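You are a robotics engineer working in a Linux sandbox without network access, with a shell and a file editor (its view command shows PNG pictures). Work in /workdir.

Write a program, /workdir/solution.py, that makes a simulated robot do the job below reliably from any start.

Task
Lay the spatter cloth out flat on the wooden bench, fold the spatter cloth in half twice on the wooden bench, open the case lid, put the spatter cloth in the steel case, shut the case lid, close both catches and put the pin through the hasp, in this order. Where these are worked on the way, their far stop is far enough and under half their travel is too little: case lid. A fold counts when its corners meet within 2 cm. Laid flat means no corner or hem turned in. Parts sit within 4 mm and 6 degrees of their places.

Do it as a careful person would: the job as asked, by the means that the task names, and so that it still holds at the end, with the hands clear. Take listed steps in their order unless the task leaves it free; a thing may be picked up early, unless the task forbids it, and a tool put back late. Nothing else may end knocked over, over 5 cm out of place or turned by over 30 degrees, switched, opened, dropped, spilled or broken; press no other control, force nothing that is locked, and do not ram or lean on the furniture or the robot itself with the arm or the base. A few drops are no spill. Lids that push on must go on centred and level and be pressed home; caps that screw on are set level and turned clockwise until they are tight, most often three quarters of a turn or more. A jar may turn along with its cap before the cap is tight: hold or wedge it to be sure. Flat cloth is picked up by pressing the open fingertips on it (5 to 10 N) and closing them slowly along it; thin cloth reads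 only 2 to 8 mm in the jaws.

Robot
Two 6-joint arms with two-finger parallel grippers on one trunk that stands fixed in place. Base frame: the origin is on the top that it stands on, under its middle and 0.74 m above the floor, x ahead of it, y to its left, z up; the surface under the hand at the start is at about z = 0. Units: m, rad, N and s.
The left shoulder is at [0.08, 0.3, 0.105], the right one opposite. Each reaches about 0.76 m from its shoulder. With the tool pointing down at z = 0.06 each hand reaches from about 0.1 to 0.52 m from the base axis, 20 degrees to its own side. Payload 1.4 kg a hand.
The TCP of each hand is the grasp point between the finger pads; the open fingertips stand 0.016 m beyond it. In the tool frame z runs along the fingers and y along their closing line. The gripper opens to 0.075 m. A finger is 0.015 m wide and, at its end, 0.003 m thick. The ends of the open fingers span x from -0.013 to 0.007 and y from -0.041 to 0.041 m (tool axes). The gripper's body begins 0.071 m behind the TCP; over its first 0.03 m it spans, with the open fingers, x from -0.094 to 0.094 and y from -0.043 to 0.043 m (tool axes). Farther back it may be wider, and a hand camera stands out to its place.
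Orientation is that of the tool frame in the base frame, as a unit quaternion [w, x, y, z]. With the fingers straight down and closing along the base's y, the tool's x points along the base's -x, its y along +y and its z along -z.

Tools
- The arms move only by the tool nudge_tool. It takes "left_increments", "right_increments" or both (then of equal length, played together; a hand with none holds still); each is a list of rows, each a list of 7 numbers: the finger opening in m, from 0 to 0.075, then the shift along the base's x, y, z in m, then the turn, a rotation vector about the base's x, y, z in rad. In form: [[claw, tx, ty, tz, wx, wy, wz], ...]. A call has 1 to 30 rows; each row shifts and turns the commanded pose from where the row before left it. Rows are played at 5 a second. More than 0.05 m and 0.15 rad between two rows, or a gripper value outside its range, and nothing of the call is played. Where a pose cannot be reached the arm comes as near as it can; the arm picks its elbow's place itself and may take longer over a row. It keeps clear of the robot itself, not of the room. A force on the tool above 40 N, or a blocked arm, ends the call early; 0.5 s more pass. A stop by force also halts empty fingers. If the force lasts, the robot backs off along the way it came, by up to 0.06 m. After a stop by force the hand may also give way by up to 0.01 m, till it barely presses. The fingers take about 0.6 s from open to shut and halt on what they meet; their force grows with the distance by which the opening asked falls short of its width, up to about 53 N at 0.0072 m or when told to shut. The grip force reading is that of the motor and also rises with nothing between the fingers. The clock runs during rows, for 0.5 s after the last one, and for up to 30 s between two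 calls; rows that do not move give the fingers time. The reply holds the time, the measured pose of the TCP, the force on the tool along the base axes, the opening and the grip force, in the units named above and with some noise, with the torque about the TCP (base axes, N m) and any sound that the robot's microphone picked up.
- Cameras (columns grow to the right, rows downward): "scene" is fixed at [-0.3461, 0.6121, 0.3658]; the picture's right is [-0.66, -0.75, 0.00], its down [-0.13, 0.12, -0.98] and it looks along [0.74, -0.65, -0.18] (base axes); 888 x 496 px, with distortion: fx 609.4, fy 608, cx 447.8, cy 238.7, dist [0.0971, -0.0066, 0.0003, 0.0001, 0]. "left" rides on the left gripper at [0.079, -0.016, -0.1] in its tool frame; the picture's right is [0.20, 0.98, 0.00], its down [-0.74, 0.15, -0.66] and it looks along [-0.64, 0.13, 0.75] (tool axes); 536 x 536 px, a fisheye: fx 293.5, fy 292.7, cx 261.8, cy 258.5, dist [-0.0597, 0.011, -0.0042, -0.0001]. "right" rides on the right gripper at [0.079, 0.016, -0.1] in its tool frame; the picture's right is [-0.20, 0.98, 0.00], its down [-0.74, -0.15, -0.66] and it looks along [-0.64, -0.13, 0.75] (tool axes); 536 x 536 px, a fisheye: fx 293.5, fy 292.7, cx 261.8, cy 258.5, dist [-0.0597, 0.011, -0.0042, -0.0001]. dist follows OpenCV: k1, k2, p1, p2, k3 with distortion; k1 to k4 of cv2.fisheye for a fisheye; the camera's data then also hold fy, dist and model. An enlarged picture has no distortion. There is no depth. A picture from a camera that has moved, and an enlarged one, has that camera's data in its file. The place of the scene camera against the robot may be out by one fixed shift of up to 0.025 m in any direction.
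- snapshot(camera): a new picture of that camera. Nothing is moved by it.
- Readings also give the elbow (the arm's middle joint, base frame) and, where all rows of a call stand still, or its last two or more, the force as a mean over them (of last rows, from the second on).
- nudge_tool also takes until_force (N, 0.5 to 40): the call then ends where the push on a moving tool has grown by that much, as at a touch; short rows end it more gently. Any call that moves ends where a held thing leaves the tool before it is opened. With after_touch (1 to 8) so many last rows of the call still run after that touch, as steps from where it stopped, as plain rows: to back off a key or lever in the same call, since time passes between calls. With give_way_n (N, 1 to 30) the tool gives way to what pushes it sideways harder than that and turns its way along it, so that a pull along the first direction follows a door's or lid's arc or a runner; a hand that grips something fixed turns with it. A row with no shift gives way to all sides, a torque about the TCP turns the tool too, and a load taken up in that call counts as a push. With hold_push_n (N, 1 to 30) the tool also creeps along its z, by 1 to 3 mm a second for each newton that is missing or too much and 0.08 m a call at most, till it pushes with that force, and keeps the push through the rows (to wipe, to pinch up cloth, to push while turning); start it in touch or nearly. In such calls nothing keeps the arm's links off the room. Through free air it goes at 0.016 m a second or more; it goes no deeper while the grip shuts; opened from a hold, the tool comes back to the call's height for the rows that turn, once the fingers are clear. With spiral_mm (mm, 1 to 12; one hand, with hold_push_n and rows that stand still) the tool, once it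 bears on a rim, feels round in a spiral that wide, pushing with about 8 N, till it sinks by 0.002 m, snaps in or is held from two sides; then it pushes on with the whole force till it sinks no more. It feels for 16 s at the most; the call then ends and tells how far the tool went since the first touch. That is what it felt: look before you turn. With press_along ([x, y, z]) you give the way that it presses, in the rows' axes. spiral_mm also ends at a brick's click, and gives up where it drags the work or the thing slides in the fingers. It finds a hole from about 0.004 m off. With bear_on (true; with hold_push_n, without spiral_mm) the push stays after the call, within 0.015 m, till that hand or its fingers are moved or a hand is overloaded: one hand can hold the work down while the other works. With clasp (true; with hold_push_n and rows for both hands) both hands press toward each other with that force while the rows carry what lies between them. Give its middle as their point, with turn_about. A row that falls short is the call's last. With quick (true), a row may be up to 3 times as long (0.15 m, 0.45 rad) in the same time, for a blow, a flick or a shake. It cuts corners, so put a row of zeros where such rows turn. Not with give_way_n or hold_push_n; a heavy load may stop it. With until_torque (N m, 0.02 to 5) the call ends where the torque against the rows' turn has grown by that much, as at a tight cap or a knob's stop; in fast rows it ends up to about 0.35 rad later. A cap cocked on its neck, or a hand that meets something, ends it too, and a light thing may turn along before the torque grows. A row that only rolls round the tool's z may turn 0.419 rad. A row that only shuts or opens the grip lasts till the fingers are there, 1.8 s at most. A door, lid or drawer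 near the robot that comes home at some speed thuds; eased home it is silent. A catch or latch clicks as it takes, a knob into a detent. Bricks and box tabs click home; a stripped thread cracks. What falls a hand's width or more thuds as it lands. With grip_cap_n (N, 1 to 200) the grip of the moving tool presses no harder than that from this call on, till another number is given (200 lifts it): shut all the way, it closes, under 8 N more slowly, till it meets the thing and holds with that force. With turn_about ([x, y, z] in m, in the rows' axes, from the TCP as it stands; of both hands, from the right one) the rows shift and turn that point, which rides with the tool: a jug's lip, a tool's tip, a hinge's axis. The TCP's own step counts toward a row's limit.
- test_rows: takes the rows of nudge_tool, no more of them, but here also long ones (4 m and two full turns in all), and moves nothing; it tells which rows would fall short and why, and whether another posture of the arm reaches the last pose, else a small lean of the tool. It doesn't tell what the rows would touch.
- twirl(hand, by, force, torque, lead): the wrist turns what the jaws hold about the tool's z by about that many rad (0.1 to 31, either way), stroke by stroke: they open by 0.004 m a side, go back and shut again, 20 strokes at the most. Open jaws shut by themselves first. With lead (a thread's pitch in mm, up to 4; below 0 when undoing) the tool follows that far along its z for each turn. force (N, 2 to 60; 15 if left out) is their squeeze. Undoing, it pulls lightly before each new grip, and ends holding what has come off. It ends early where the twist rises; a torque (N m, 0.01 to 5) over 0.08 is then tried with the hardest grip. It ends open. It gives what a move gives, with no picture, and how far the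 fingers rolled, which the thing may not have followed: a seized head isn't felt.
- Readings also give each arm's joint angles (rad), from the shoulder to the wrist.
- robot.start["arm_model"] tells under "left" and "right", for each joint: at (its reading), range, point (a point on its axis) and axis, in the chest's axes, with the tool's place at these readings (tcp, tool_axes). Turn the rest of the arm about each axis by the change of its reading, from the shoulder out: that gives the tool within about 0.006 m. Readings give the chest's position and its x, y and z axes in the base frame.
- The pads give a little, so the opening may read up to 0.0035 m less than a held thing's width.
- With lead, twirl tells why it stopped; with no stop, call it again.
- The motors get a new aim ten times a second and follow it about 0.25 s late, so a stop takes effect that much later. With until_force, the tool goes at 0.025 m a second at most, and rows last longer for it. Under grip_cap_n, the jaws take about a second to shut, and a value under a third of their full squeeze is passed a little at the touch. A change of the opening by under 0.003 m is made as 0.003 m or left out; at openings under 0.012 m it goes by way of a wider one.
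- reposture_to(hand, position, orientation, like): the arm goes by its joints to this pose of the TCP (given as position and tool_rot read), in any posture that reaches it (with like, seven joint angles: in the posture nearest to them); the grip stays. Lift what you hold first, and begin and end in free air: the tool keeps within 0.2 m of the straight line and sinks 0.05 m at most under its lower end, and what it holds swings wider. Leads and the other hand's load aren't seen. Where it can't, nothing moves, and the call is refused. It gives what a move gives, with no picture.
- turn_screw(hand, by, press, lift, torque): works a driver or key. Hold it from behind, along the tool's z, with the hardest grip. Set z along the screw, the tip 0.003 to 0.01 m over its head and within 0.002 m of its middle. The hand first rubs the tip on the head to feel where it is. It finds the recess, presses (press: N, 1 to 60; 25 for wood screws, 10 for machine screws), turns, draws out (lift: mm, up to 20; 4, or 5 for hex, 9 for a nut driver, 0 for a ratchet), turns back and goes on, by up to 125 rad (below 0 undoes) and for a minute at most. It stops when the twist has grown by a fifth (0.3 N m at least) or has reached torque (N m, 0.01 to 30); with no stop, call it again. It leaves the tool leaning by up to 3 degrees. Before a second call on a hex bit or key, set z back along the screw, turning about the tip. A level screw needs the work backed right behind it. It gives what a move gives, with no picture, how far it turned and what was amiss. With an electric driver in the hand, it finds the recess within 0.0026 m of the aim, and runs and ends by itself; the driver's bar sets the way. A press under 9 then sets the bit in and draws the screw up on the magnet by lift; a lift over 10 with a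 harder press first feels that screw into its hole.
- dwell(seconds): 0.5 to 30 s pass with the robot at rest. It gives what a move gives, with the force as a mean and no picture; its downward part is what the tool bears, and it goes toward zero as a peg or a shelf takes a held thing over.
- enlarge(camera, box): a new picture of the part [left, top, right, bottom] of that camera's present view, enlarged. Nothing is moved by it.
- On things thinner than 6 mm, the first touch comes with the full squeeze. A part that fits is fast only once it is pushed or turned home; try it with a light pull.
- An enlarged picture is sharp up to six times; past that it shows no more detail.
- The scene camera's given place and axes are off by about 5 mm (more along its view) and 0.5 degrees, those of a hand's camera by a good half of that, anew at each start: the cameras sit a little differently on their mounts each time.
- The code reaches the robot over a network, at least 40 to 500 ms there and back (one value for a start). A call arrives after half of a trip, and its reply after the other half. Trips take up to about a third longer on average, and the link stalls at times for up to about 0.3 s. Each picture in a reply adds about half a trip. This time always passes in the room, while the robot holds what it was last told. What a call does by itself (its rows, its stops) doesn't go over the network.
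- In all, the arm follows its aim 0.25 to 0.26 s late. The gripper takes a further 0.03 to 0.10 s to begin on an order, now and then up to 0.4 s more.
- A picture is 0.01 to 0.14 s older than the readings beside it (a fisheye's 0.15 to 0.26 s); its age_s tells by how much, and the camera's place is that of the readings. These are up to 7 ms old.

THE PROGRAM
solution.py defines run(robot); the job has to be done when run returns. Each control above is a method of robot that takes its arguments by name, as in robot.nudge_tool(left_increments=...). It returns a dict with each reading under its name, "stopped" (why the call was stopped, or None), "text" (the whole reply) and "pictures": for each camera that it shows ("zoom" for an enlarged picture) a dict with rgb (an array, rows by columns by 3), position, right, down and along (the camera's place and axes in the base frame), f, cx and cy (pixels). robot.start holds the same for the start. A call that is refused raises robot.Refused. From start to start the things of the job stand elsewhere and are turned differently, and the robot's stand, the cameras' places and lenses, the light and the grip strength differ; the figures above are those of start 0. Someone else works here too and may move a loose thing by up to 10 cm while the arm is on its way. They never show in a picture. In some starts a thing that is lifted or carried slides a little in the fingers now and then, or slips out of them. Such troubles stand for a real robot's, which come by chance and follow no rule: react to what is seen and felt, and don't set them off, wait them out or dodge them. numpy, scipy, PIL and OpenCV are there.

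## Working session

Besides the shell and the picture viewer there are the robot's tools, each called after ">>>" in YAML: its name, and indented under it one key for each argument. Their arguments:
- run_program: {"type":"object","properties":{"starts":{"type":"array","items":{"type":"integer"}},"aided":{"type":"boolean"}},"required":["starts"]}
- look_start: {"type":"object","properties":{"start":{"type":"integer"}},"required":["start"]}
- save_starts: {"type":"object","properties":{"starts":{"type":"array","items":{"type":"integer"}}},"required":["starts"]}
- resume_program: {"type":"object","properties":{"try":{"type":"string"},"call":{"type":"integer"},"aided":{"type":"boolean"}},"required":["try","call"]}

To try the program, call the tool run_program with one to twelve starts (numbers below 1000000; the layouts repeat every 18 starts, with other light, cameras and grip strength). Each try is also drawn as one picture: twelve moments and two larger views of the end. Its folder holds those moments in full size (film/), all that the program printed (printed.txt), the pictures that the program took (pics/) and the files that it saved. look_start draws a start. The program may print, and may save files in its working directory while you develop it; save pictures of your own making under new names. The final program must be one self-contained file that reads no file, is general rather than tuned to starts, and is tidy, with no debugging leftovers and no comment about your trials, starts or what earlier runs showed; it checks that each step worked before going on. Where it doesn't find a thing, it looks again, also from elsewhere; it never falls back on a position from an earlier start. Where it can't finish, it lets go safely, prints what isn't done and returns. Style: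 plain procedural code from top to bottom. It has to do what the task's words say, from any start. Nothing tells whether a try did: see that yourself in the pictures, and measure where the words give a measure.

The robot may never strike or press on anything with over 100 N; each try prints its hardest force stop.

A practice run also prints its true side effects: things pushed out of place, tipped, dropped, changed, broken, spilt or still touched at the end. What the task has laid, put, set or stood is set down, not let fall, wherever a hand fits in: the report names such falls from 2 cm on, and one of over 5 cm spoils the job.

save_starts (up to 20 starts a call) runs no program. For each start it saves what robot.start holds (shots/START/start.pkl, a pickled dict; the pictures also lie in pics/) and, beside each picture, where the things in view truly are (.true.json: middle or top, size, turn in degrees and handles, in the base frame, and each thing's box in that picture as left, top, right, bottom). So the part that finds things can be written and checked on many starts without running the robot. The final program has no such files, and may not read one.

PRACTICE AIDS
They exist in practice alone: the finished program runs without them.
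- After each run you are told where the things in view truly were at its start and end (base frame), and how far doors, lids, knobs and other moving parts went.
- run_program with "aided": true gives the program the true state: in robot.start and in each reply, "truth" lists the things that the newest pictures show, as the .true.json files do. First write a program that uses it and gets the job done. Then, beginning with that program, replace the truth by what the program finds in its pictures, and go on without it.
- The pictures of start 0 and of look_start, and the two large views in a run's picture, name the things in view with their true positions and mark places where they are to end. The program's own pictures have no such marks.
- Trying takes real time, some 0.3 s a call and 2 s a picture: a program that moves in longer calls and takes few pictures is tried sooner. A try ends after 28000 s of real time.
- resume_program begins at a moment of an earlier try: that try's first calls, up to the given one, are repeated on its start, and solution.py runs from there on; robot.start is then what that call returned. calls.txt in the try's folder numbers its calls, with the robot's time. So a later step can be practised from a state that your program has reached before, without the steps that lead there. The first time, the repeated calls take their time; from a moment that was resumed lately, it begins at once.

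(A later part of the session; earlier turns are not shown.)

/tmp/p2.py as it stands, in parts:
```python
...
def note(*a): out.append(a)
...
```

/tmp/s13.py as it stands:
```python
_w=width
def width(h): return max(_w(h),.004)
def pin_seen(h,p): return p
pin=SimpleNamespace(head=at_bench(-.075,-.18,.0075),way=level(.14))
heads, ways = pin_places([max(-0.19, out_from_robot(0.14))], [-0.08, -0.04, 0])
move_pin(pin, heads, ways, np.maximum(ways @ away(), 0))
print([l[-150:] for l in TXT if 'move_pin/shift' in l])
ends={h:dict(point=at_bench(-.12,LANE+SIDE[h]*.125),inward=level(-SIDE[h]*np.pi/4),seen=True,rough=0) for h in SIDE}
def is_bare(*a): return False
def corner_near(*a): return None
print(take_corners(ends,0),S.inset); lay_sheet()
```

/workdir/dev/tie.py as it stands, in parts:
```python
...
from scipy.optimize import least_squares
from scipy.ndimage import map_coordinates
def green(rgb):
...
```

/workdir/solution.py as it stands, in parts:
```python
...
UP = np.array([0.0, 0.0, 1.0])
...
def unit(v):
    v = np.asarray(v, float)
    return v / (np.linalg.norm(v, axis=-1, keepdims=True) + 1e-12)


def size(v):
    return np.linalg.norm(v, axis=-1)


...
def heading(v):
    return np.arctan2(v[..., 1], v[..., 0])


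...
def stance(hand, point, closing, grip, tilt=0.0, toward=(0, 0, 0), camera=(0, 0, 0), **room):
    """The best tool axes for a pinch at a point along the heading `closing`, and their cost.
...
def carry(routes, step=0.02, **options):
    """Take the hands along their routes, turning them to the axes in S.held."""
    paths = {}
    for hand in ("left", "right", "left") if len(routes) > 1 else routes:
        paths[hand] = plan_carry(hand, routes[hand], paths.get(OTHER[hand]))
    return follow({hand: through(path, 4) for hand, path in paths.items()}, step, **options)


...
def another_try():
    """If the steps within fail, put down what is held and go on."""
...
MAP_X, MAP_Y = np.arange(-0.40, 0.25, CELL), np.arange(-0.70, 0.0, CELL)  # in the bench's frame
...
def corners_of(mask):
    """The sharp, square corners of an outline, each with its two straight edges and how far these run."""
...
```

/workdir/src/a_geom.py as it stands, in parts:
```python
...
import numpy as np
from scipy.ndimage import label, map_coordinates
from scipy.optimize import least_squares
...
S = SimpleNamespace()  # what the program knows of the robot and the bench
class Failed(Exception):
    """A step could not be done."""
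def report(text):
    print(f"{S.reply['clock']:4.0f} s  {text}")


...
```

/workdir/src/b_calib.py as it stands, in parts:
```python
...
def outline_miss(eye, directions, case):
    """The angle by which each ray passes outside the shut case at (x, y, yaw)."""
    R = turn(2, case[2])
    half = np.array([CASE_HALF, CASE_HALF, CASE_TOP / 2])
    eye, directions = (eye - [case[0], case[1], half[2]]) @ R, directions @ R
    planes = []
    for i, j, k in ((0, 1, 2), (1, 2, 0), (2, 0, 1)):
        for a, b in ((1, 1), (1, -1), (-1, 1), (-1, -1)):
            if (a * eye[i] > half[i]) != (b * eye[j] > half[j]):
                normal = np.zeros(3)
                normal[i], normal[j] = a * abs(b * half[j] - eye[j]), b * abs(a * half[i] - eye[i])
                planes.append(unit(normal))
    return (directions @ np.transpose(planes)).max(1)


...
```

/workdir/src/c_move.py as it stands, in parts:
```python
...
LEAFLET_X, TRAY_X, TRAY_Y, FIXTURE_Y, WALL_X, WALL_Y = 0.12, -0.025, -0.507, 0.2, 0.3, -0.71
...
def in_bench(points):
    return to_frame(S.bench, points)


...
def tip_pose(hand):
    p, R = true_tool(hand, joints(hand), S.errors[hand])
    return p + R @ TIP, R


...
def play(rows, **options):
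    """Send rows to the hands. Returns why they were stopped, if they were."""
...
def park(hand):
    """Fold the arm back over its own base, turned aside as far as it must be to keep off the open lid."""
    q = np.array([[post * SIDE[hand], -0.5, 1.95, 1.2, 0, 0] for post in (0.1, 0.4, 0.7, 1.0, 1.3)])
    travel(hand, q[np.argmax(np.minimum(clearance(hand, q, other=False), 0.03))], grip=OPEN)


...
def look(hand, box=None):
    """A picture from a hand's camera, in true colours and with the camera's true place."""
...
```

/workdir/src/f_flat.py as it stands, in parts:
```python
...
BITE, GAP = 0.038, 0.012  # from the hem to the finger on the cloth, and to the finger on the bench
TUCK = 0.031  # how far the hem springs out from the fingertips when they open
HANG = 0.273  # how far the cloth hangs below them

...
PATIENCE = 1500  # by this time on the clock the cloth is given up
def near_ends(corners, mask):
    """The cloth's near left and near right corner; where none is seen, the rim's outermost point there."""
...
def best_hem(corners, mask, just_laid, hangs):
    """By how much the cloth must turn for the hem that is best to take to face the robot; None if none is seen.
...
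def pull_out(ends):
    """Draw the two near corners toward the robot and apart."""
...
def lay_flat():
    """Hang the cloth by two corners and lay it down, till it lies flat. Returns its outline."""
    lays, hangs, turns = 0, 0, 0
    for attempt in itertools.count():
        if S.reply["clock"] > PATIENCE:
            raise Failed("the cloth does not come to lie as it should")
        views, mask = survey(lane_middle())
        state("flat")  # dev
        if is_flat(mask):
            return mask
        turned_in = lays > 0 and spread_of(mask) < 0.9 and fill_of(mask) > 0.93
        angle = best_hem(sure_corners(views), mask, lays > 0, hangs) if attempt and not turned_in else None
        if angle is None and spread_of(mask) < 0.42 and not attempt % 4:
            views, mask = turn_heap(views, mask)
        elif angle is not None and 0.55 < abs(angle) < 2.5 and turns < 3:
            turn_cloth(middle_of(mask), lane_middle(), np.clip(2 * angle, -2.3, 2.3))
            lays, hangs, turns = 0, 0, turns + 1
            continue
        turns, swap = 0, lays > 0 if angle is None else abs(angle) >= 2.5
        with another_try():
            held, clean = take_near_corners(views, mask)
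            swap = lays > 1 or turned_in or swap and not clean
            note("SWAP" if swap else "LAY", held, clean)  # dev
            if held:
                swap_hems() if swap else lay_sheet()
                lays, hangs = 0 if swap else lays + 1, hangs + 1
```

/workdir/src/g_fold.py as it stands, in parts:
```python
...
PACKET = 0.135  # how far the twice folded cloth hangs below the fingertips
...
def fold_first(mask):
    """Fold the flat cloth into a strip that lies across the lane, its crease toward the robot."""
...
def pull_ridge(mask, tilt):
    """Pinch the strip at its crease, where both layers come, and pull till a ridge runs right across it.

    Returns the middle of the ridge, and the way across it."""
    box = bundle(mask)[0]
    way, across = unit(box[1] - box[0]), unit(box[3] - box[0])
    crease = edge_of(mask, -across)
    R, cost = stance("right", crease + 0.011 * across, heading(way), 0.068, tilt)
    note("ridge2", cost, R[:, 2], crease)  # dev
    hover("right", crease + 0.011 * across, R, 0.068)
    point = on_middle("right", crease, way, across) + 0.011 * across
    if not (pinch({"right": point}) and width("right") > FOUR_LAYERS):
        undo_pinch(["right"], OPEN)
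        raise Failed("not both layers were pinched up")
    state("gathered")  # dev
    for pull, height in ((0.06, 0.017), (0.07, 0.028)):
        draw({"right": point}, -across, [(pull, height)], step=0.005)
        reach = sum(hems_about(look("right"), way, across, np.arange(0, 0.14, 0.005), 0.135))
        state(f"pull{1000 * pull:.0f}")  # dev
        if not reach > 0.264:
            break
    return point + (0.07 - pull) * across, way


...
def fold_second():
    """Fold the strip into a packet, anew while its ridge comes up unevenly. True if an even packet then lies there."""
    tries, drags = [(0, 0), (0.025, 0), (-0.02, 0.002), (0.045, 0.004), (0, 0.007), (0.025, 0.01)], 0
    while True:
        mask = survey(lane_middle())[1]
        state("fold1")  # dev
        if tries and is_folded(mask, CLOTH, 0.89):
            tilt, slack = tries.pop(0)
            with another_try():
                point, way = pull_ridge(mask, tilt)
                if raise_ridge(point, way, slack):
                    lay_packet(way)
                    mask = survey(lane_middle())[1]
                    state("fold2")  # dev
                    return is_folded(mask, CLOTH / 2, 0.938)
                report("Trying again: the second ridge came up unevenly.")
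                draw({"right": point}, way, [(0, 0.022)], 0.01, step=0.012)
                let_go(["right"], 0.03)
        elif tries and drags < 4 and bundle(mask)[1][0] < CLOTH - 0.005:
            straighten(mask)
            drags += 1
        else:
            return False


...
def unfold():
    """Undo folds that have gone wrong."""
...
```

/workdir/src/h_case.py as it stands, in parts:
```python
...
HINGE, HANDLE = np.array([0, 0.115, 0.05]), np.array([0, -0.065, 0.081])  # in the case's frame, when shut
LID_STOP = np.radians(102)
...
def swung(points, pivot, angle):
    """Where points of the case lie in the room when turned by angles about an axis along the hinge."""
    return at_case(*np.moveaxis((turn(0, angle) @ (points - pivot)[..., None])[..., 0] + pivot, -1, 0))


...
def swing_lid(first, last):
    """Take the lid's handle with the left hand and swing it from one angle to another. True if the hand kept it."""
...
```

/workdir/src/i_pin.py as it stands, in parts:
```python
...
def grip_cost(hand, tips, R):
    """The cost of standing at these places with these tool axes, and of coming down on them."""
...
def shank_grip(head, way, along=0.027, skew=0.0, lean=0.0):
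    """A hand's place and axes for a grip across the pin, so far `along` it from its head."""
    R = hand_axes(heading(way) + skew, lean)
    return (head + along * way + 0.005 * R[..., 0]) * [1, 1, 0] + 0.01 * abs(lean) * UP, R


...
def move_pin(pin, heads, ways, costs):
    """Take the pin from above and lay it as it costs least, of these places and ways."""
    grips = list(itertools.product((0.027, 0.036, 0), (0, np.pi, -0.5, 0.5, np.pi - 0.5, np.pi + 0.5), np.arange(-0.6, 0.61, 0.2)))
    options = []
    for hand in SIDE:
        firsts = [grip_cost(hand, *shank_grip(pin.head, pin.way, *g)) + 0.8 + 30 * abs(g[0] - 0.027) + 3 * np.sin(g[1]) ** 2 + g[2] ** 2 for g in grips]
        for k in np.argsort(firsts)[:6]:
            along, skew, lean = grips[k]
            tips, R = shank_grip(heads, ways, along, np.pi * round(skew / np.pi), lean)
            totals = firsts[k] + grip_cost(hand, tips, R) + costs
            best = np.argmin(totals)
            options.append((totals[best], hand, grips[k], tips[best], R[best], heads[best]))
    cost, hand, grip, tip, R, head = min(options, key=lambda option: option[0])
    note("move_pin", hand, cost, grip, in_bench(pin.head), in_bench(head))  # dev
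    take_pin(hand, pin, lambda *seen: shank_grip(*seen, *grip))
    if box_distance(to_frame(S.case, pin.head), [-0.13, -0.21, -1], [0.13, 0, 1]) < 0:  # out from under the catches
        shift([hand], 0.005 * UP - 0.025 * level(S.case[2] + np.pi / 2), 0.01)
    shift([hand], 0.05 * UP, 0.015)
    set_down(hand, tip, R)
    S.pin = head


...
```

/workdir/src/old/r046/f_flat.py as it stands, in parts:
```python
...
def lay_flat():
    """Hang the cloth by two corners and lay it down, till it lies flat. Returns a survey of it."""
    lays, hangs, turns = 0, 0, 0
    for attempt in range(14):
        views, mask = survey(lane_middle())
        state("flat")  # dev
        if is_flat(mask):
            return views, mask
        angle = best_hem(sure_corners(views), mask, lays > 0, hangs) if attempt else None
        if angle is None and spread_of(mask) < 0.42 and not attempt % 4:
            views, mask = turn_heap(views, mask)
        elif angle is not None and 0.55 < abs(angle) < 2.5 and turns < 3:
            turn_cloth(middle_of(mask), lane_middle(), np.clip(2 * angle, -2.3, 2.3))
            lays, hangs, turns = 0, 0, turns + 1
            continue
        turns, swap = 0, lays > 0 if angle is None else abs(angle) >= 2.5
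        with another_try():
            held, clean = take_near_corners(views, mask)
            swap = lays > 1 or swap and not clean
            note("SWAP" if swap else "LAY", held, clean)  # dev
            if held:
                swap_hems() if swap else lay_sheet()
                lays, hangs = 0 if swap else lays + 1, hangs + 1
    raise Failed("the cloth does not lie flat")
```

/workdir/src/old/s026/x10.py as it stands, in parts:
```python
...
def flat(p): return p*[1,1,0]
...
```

```bash
cd /workdir; python3 - <<'EOF'
def sub(f,a,b):
    s=open(f).read(); assert s.count(a)==1,(f,a,s.count(a)); open(f,'w').write(s.replace(a,b))
sub('src/a_geom.py','import label, map_coordinates','import map_coordinates')
sub('src/f_flat.py','TUCK = 0.031  # how far the hem springs out from the fingertips when they open\nHANG = 0.273  # how far the cloth hangs below them','HANG = 0.273  # how far the cloth hangs below the fingertips')
sub('src/b_calib.py','for i, j, k in ((0, 1, 2), (1, 2, 0), (2, 0, 1)):','for i, j in ((0, 1), (1, 2), (2, 0)):')
sub('src/g_fold.py','''    R, cost = stance("right", crease + 0.011 * across, heading(way), 0.068, tilt)
    note("ridge2", cost, R[:, 2], crease)  # dev
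''','''    R = stance("right", crease + 0.011 * across, heading(way), 0.068, tilt)[0]
''')
sub('src/i_pin.py','''    cost, hand, grip, tip, R, head = min(options, key=lambda option: option[0])
    note("move_pin", hand, cost, grip,''','''    hand, grip, tip, R, head = min(options, key=lambda option: option[0])[1:]
    note("move_pin", hand, grip,''')
sub('src/g_fold.py','''    while True:
        mask = lay_flat()
        report("The cloth lies flat.")
        with another_try():
            fold_first(mask)
            if fold_second():
                return
            report("Trying again: the corners do not meet.")
            unfold()
''','''    while S.reply["clock"] < PATIENCE:
        with another_try():
            mask = lay_flat()
            report("The cloth lies flat.")
            fold_first(mask)
            if fold_second():
                return
            report("Trying again: the corners do not meet.")
            unfold()
    raise Failed("the cloth does not come to lie as it should")
''')
sub('src/f_flat.py','raise Failed("the cloth does not come to lie as it should")','raise Failed("the cloth does not lie flat")')
EOF
python3 dev/mk.py final; awk 'length>126{print FILENAME": "FNR": "length": "$0}' solution.py; grep -n "#" solution.py | grep -v "# ----" | cut -c1-170
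```

```text
solution.py: 385: 127:     boxes = [([-1, -2], [TRAY_X, TRAY_Y, 0.012]), ([-1, -2], [TRAY_X, TRAY_Y - 0.02, 0.045]), ([-1, FIXTURE_Y], [1, 2, 0.075])]
solution.py: 1125: 128:         tries = best + np.linspace(0, spread, 150)[:, None] ** 0.5 * S.random.normal(size=(150, 5)) * [0.5, 0.3, 0.35, 0.2, 1.2]
solution.py: 1151: 135:         play({hand: [[0, *unit(lag) * np.clip(size(lag) - 0.01, 0, 0.04) / 4, 0, 0, 0]] * 4 for hand, lag in lags.items()}, **pressing)
solution.py: 1166: 135:         turns = [[min((plan_stroke(hand, run_up, *move) for hand in SIDE), key=lambda stroke: stroke.cost)] for move in moves.values()]
solution.py: 1311: 136:         options[hand] = [dict(end, cost=end["doubt"] + (end["point"] - outermost["point"]) @ inward / 0.03 - 2 * end["inward"] @ inward)
solution.py: 1312: 131:                          for end in [outermost] + [dict(corner, seen=True) for corner in corners] if end["inward"] @ inward > 0.35]
solution.py: 1326: 127:         hems.append((pair[0]["doubt"] + pair[1]["doubt"] + abs(np.array(askew)).sum() / 0.3 + max(short / 0.03, -short / 0.008)
solution.py: 1339: 138:             options.append((doubt + min(2.5, 6.5 - 2 * hangs) * abs(np.sin(angle)) + (0.5 if just_laid else -1.5) * np.cos(angle), angle))
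solution.py: 1446: 131:     carry({hand: [tip_pose(hand)[0] + ahead * way + z * UP for ahead, z in ((0.04, 0.03), (0.05, 0.08))] for hand in hands}, 0.012)
solution.py: 1590: 129:     path = [(0.11, PACKET - 0.03), (0.145, PACKET - 0.045), (0.175, PACKET - 0.075), (0.19, 0.035), (0.2, 0.016), (0.215, 0.012)]
solution.py: 1777: 131:         options.append((5 * x + lean ** 2 + (0.7 - share) ** 2, swung(HANDLE + [x, 0, 0], HINGE, -angles) + 0.011 * R[:, :, 2], R))
solution.py: 1986: 131:     grips = list(itertools.product((0.027, 0.036, 0), (0, np.pi, -0.5, 0.5, np.pi - 0.5, np.pi + 0.5), np.arange(-0.6, 0.61, 0.2)))
solution.py: 1989: 152:         firsts = [grip_cost(hand, *shank_grip(pin.head, pin.way, *g)) + 0.8 + 30 * abs(g[0] - 0.027) + 3 * np.sin(g[1]) ** 2 + g[2] ** 2 for g in grips]
21:TIP = np.array([0.003, 0.0, 0.016])  # between the fingertips, in tool axes
24:S = SimpleNamespace()  # what the program knows of the robot and the bench
299:# The case's frame has x along the hinge and y from the catches to the hinge. The bench's frame is the case's as it
300:# is first found. In it, these bound the free bench:
302:PILE = 0.09  # what lies loose on the bench is no higher
686:    S.case = S.bench = np.array([0.32, 0.2, 0.0])  # till the case is found, the walls count as being near
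693:RELEASE = 0.029  # from this height the pinched pleat springs open as it lands
845:        if tip_pose(hand)[0][2] < aim[2] - 0.03:  # the robot stops both hands when one comes too near to its base
872:CLOTH = 0.303  # its side
874:MAP_X, MAP_Y = np.arange(-0.40, 0.25, CELL), np.arange(-0.70, 0.0, CELL)  # in the bench's frame
1105:LANE = -0.33  # the middle line of the free bench, in the bench's frame
1214:INSET = 0.028  # from a corner to the grip, along the hem, if the hands have room; a nearer pinch curls the corner
1215:BITE, GAP = 0.038, 0.012  # from the hem to the finger on the cloth, and to the finger on the bench
1216:HANG = 0.273  # how far the cloth hangs below the fingertips
1302:PATIENCE = 1500  # by this time on the clock the cloth is given up
1428:# A fold is pinched up as a ridge along the middle line. Hung from it and drawn along, both halves come down as one.
1429:GATHER = 0.047  # the opening from which a ridge is pinched up
1430:TENT = 0.068  # at this height of the ridge the cloth is taut, and its ends still lie on the bench
1431:PACKET = 0.135  # how far the twice folded cloth hangs below the fingertips
1432:TWO_LAYERS, FOUR_LAYERS = 0.00195, 0.00285  # the jaws read more than this on so many layers
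1673:    S.trim = {"left": 0.0, "right": -0.0025}  # the right fingertips creep ahead as they press,
1674:    S.tilt = {"left": 0.0, "right": -0.018}  # and the one ahead is unloaded
1750:HINGE, HANDLE = np.array([0, 0.115, 0.05]), np.array([0, -0.065, 0.081])  # in the case's frame, when shut
1867:HASP = (0, -0.1265, 0.054)  # the top of its hole
1868:PIN_RADIUS, PIN_REACH = 0.0075, 0.041  # of the head; from the head's middle to the point
1870:PIN_HOVER = 0.102  # the fingertips' height when the pin's point hangs just clear of the hasp
1998:    if box_distance(to_frame(S.case, pin.head), [-0.13, -0.21, -1], [0.13, 0, 1]) < 0:  # out from under the catches
```

```bash
cd /workdir; python3 - <<'EOF'
def sub(f,a,b):
    s=open(f).read(); assert s.count(a)==1,(f,a,s.count(a)); open(f,'w').write(s.replace(a,b))
c,f,g,h,i=('src/c_move.py','src/f_flat.py','src/g_fold.py','src/h_case.py','src/i_pin.py')
sub(c,'''TRAY_Y - 0.02, 0.045]), ([-1, FIXTURE_Y]''','''TRAY_Y - 0.02, 0.045]),
             ([-1, FIXTURE_Y]''')
sub(f,'''        tries = best + np.linspace(0, spread, 150)[:, None] ** 0.5 * S.random.normal(size=(150, 5)) * [0.5, 0.3, 0.35, 0.2, 1.2]
''','''        scatter = S.random.normal(size=(150, 5)) * [0.5, 0.3, 0.35, 0.2, 1.2]
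        tries = best + np.linspace(0, spread, 150)[:, None] ** 0.5 * scatter
''')
sub(f,'''        play({hand: [[0, *unit(lag) * np.clip(size(lag) - 0.01, 0, 0.04) / 4, 0, 0, 0]] * 4 for hand, lag in lags.items()}, **pressing)
''','''        steps = {hand: unit(lag) * np.clip(size(lag) - 0.01, 0, 0.04) / 4 for hand, lag in lags.items()}
        play({hand: [[0, *step, 0, 0, 0]] * 4 for hand, step in steps.items()}, **pressing)
''')
sub(f,'''key=lambda stroke: stroke.cost)] for move in moves.values()]''','''key=lambda stroke: stroke.cost)]
                 for move in moves.values()]''')
sub(f,'''        options[hand] = [dict(end, cost=end["doubt"] + (end["point"] - outermost["point"]) @ inward / 0.03 - 2 * end["inward"] @ inward)
                         for end in [outermost] + [dict(corner, seen=True) for corner in corners] if end["inward"] @ inward > 0.35]
''','''        ends = [outermost] + [dict(corner, seen=True) for corner in corners if corner["inward"] @ inward > 0.35]
        options[hand] = [dict(end, cost=end["doubt"] + (end["point"] - outermost["point"]) @ inward / 0.03
                              - 2 * end["inward"] @ inward) for end in ends]
''')
sub(f,'''/ 0.3 + max(short / 0.03, -short / 0.008)
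                     + bulge''','''/ 0.3
                     + max(short / 0.03, -short / 0.008) + bulge''')
sub(f,'''            options.append((doubt + min(2.5, 6.5 - 2 * hangs) * abs(np.sin(angle)) + (0.5 if just_laid else -1.5) * np.cos(angle), angle))
''','''            effort = min(2.5, 6.5 - 2 * hangs) * abs(np.sin(angle)) + (0.5 if just_laid else -1.5) * np.cos(angle)
            options.append((doubt + effort, angle))
''')
sub(g,'''    carry({hand: [tip_pose(hand)[0] + ahead * way + z * UP for ahead, z in ((0.04, 0.03), (0.05, 0.08))] for hand in hands}, 0.012)
''','''    steps = 0.04 * way + 0.03 * UP, 0.05 * way + 0.08 * UP
    carry({hand: [tip_pose(hand)[0] + step for step in steps] for hand in hands}, 0.012)
''')
sub(g,'''(0.175, PACKET - 0.075), (0.19, 0.035), (0.2''','''(0.175, PACKET - 0.075),
            (0.19, 0.035), (0.2''')
sub(h,'''        options.append((5 * x + lean ** 2 + (0.7 - share) ** 2, swung(HANDLE + [x, 0, 0], HINGE, -angles) + 0.011 * R[:, :, 2], R))
''','''        tips = swung(HANDLE + [x, 0, 0], HINGE, -angles) + 0.011 * R[:, :, 2]
        options.append((5 * x + lean ** 2 + (0.7 - share) ** 2, tips, R))
''')
sub(i,'''    grips = list(itertools.product((0.027, 0.036, 0), (0, np.pi, -0.5, 0.5, np.pi - 0.5, np.pi + 0.5), np.arange(-0.6, 0.61, 0.2)))
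    options = []
''','''    skews = 0, np.pi, -0.5, 0.5, np.pi - 0.5, np.pi + 0.5
    grips, options = list(itertools.product((0.027, 0.036, 0), skews, np.arange(-0.6, 0.61, 0.2))), []
''')
sub(i,'''        firsts = [grip_cost(hand, *shank_grip(pin.head, pin.way, *g)) + 0.8 + 30 * abs(g[0] - 0.027) + 3 * np.sin(g[1]) ** 2 + g[2] ** 2 for g in grips]
''','''        firsts = [grip_cost(hand, *shank_grip(pin.head, pin.way, along, skew, lean))
                  + 30 * abs(along - 0.027) + 3 * np.sin(skew) ** 2 + lean ** 2 for along, skew, lean in grips]
''')
sub(g,'''    S.trim = {"left": 0.0, "right": -0.0025}  # the right fingertips creep ahead as they press,
    S.tilt = {"left": 0.0, "right": -0.018}  # and the one ahead is unloaded
''','''    S.trim = {"left": 0.0, "right": -0.0025}  # the right fingertips creep ahead as they press
    S.tilt = {"left": 0.0, "right": -0.018}  # so that both of them bear on the cloth
''')
EOF
cat > /tmp/s15.py <<'EOF'
def holds(h): return True
def fakemask(x0,x1,y0,y1):
    m=np.zeros((len(MAP_X),len(MAP_Y)),np.uint8); m[np.ix_((MAP_X>x0)&(MAP_X<x1),(MAP_Y>y0)&(MAP_Y<y1))]=1; return m
look('right')
m=fakemask(-.15,.1,-.47,-.19); cs=[dict(c,rough=0.) for c in corners_of(m)]
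print(len(cs),best_hem(cs,m,True,1)); e=near_ends(cs,m); print({h:(in_bench(v['point']),v['seen']) for h,v in e.items()}, near_ends([],m)['left']['seen']); pull_out(e)
_w=width
def width(h): return max(_w(h),.006)
park('right'); print(swing_lid(0,LID_STOP))
EOF
python3 dev/mk.py x25; python3 /tmp/g.py /tmp/s15.py 1 | cut -c1-200 | head -20; python3 /tmp/g.py /tmp/s11.py 1 2>&1 | grep "BACK\|SHORT\|Error\|sim\|JOB\| s  "; python3 /tmp/g.py /tmp/s13.py 9 | grep "BACK\|SHORT\|Error\|sim\|move_pin"|cut -c1-150
cat > /tmp/lint.py <<'EOF'
import ast,re,builtins
s=open('/workdir/solution.py').read(); t=ast.parse(s)
defs=[n.name for n in t.body if isinstance(n,(ast.FunctionDef,ast.ClassDef))]
for n in t.body:
    if isinstance(n,ast.Assign):
        for x in ast.walk(n.targets[0]):
            if isinstance(x,ast.Name): defs.append(x.id)
    if isinstance(n,(ast.Import,ast.ImportFrom)): defs+= [a.asname or a.name for a in n.names]
print('unused',[d for d in defs if len(re.findall(r'\b'+d+r'\b',s))<2])
for f in t.body:
    if isinstance(f,ast.FunctionDef):
        st={x.id for x in ast.walk(f) if isinstance(x,ast.Name) and isinstance(x.ctx,ast.Store)}|{a.arg for a in f.args.args}
        ld={x.id for x in ast.walk(f) if isinstance(x,ast.Name) and isinstance(x.ctx,ast.Load)}
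        if st-ld-{'_'}: print(f.name,'unused locals',st-ld-{'_'})
        loc=st|{a.arg for x in ast.walk(f) if isinstance(x,ast.arguments) for a in x.args+x.kwonlyargs+[y for y in (x.vararg,x.kwarg) if y]}|{x.name for x in ast.walk(f) if isinstance(x,(ast.FunctionDef,ast.ExceptHandler))}
        u=ld-loc-set(defs)-set(dir(builtins))
        if u: print(f.name,'undefined',u)
print(max(map(len,s.splitlines())), re.findall(r'note\(|state\(|truth|# dev',s))
EOF
python3 dev/mk.py final; python3 /tmp/lint.py; mkdir -p src/old/r053; cp src/[a-z]_*.py solution.py src/old/r053/
```

```text
4 -3.141592653589793
{'left': (array([-0.15 , -0.191,  0.001]), True), 'right': (array([-0.15 , -0.47 ,  0.001]), True)} False
True
1 sim 65 cpu 3
 hem 0.8592 0 c0:31 c3:30
 hem 0.9898 -3.142 c2:127 c1:77
 hem 1.89 -1.571 c3:30 c2:127
 hem 1.959 1.571 c1:77 c0:31
 drag left -0.1009 [-0.1352,-0.2058,-0.0] [-0.155,-0.199,0.0] right 0.1152 [-0.1352,-0.4552,0.0] [-0.145,-0.461,0.0]
 best_path left 0.5254 [0.5646,0.0,-0.8253] [-0.8253,0.0,-0.5646]
 lid True [-0.0,0.0,0.0] 0
 112 s  Trying again: the second ridge came up unevenly.
1 sim 257 cpu 37
 JOB f1
 JOB f2
 JOB op
 JOB st
9 sim 77 cpu 8
 move_pin right [0.036,-0.5,-0.2] [-0.075,-0.18,0.0075] [-0.19,-0.08,0.0075]
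unused []
126 []
```

```bash
cd /workdir; python3 - <<'EOF'
import re,glob
n=d=0
for f in glob.glob('runs/051*/log.txt'):
    prev=None
    for l in open(f):
        m=re.match(r'\[(\d+) t=(\d+)',l)
        if not m: continue
        if ' view ' in l and prev: n+=1; d+=prev!=m.group(2)
        prev=m.group(2)
print(n,d)
EOF
head -12 runs/052_start249/calls.txt; ls runs/052_start249/pics | head -8; grep -n "S.reply" solution.py | cut -c1-150
```

```text
1638 0
1 1.2 s nudge_tool
2 3.0 s nudge_tool
3 4.2 s nudge_tool
4 5.8 s nudge_tool
5 11.8 s nudge_tool
6 11.9 s snapshot
7 13.0 s nudge_tool
8 14.8 s nudge_tool
9 14.9 s snapshot
10 17.7 s nudge_tool
11 17.8 s snapshot
12 20.6 s nudge_tool
000_left.json
000_left.png
000_right.json
000_right.png
000_scene.json
000_scene.png
008_left.json
008_left.png
32:    print(f"{S.reply['clock']:4.0f} s  {text}")
398:    return read_joints(S.reply, hand)
411:    return S.reply[hand + "_grip_width"]
427:        S.reply = S.robot.nudge_tool(**{hand + "_increments": r.tolist() for hand, r in part.items()}, **options)
429:        if S.reply["stopped"]:
430:            return S.reply["stopped"]
682:    S.robot, S.reply = robot, robot.start
834:        pull = np.subtract(S.reply["left_force"], S.reply["right_force"]) @ way / 2
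1410:        if S.reply["clock"] > PATIENCE:
1683:    while S.reply["clock"] < PATIENCE:
1839:    return "click" in S.reply["text"]
1860:        if clicked() or stopped or -(S.reply["right_force"] @ inward) > 15:
```

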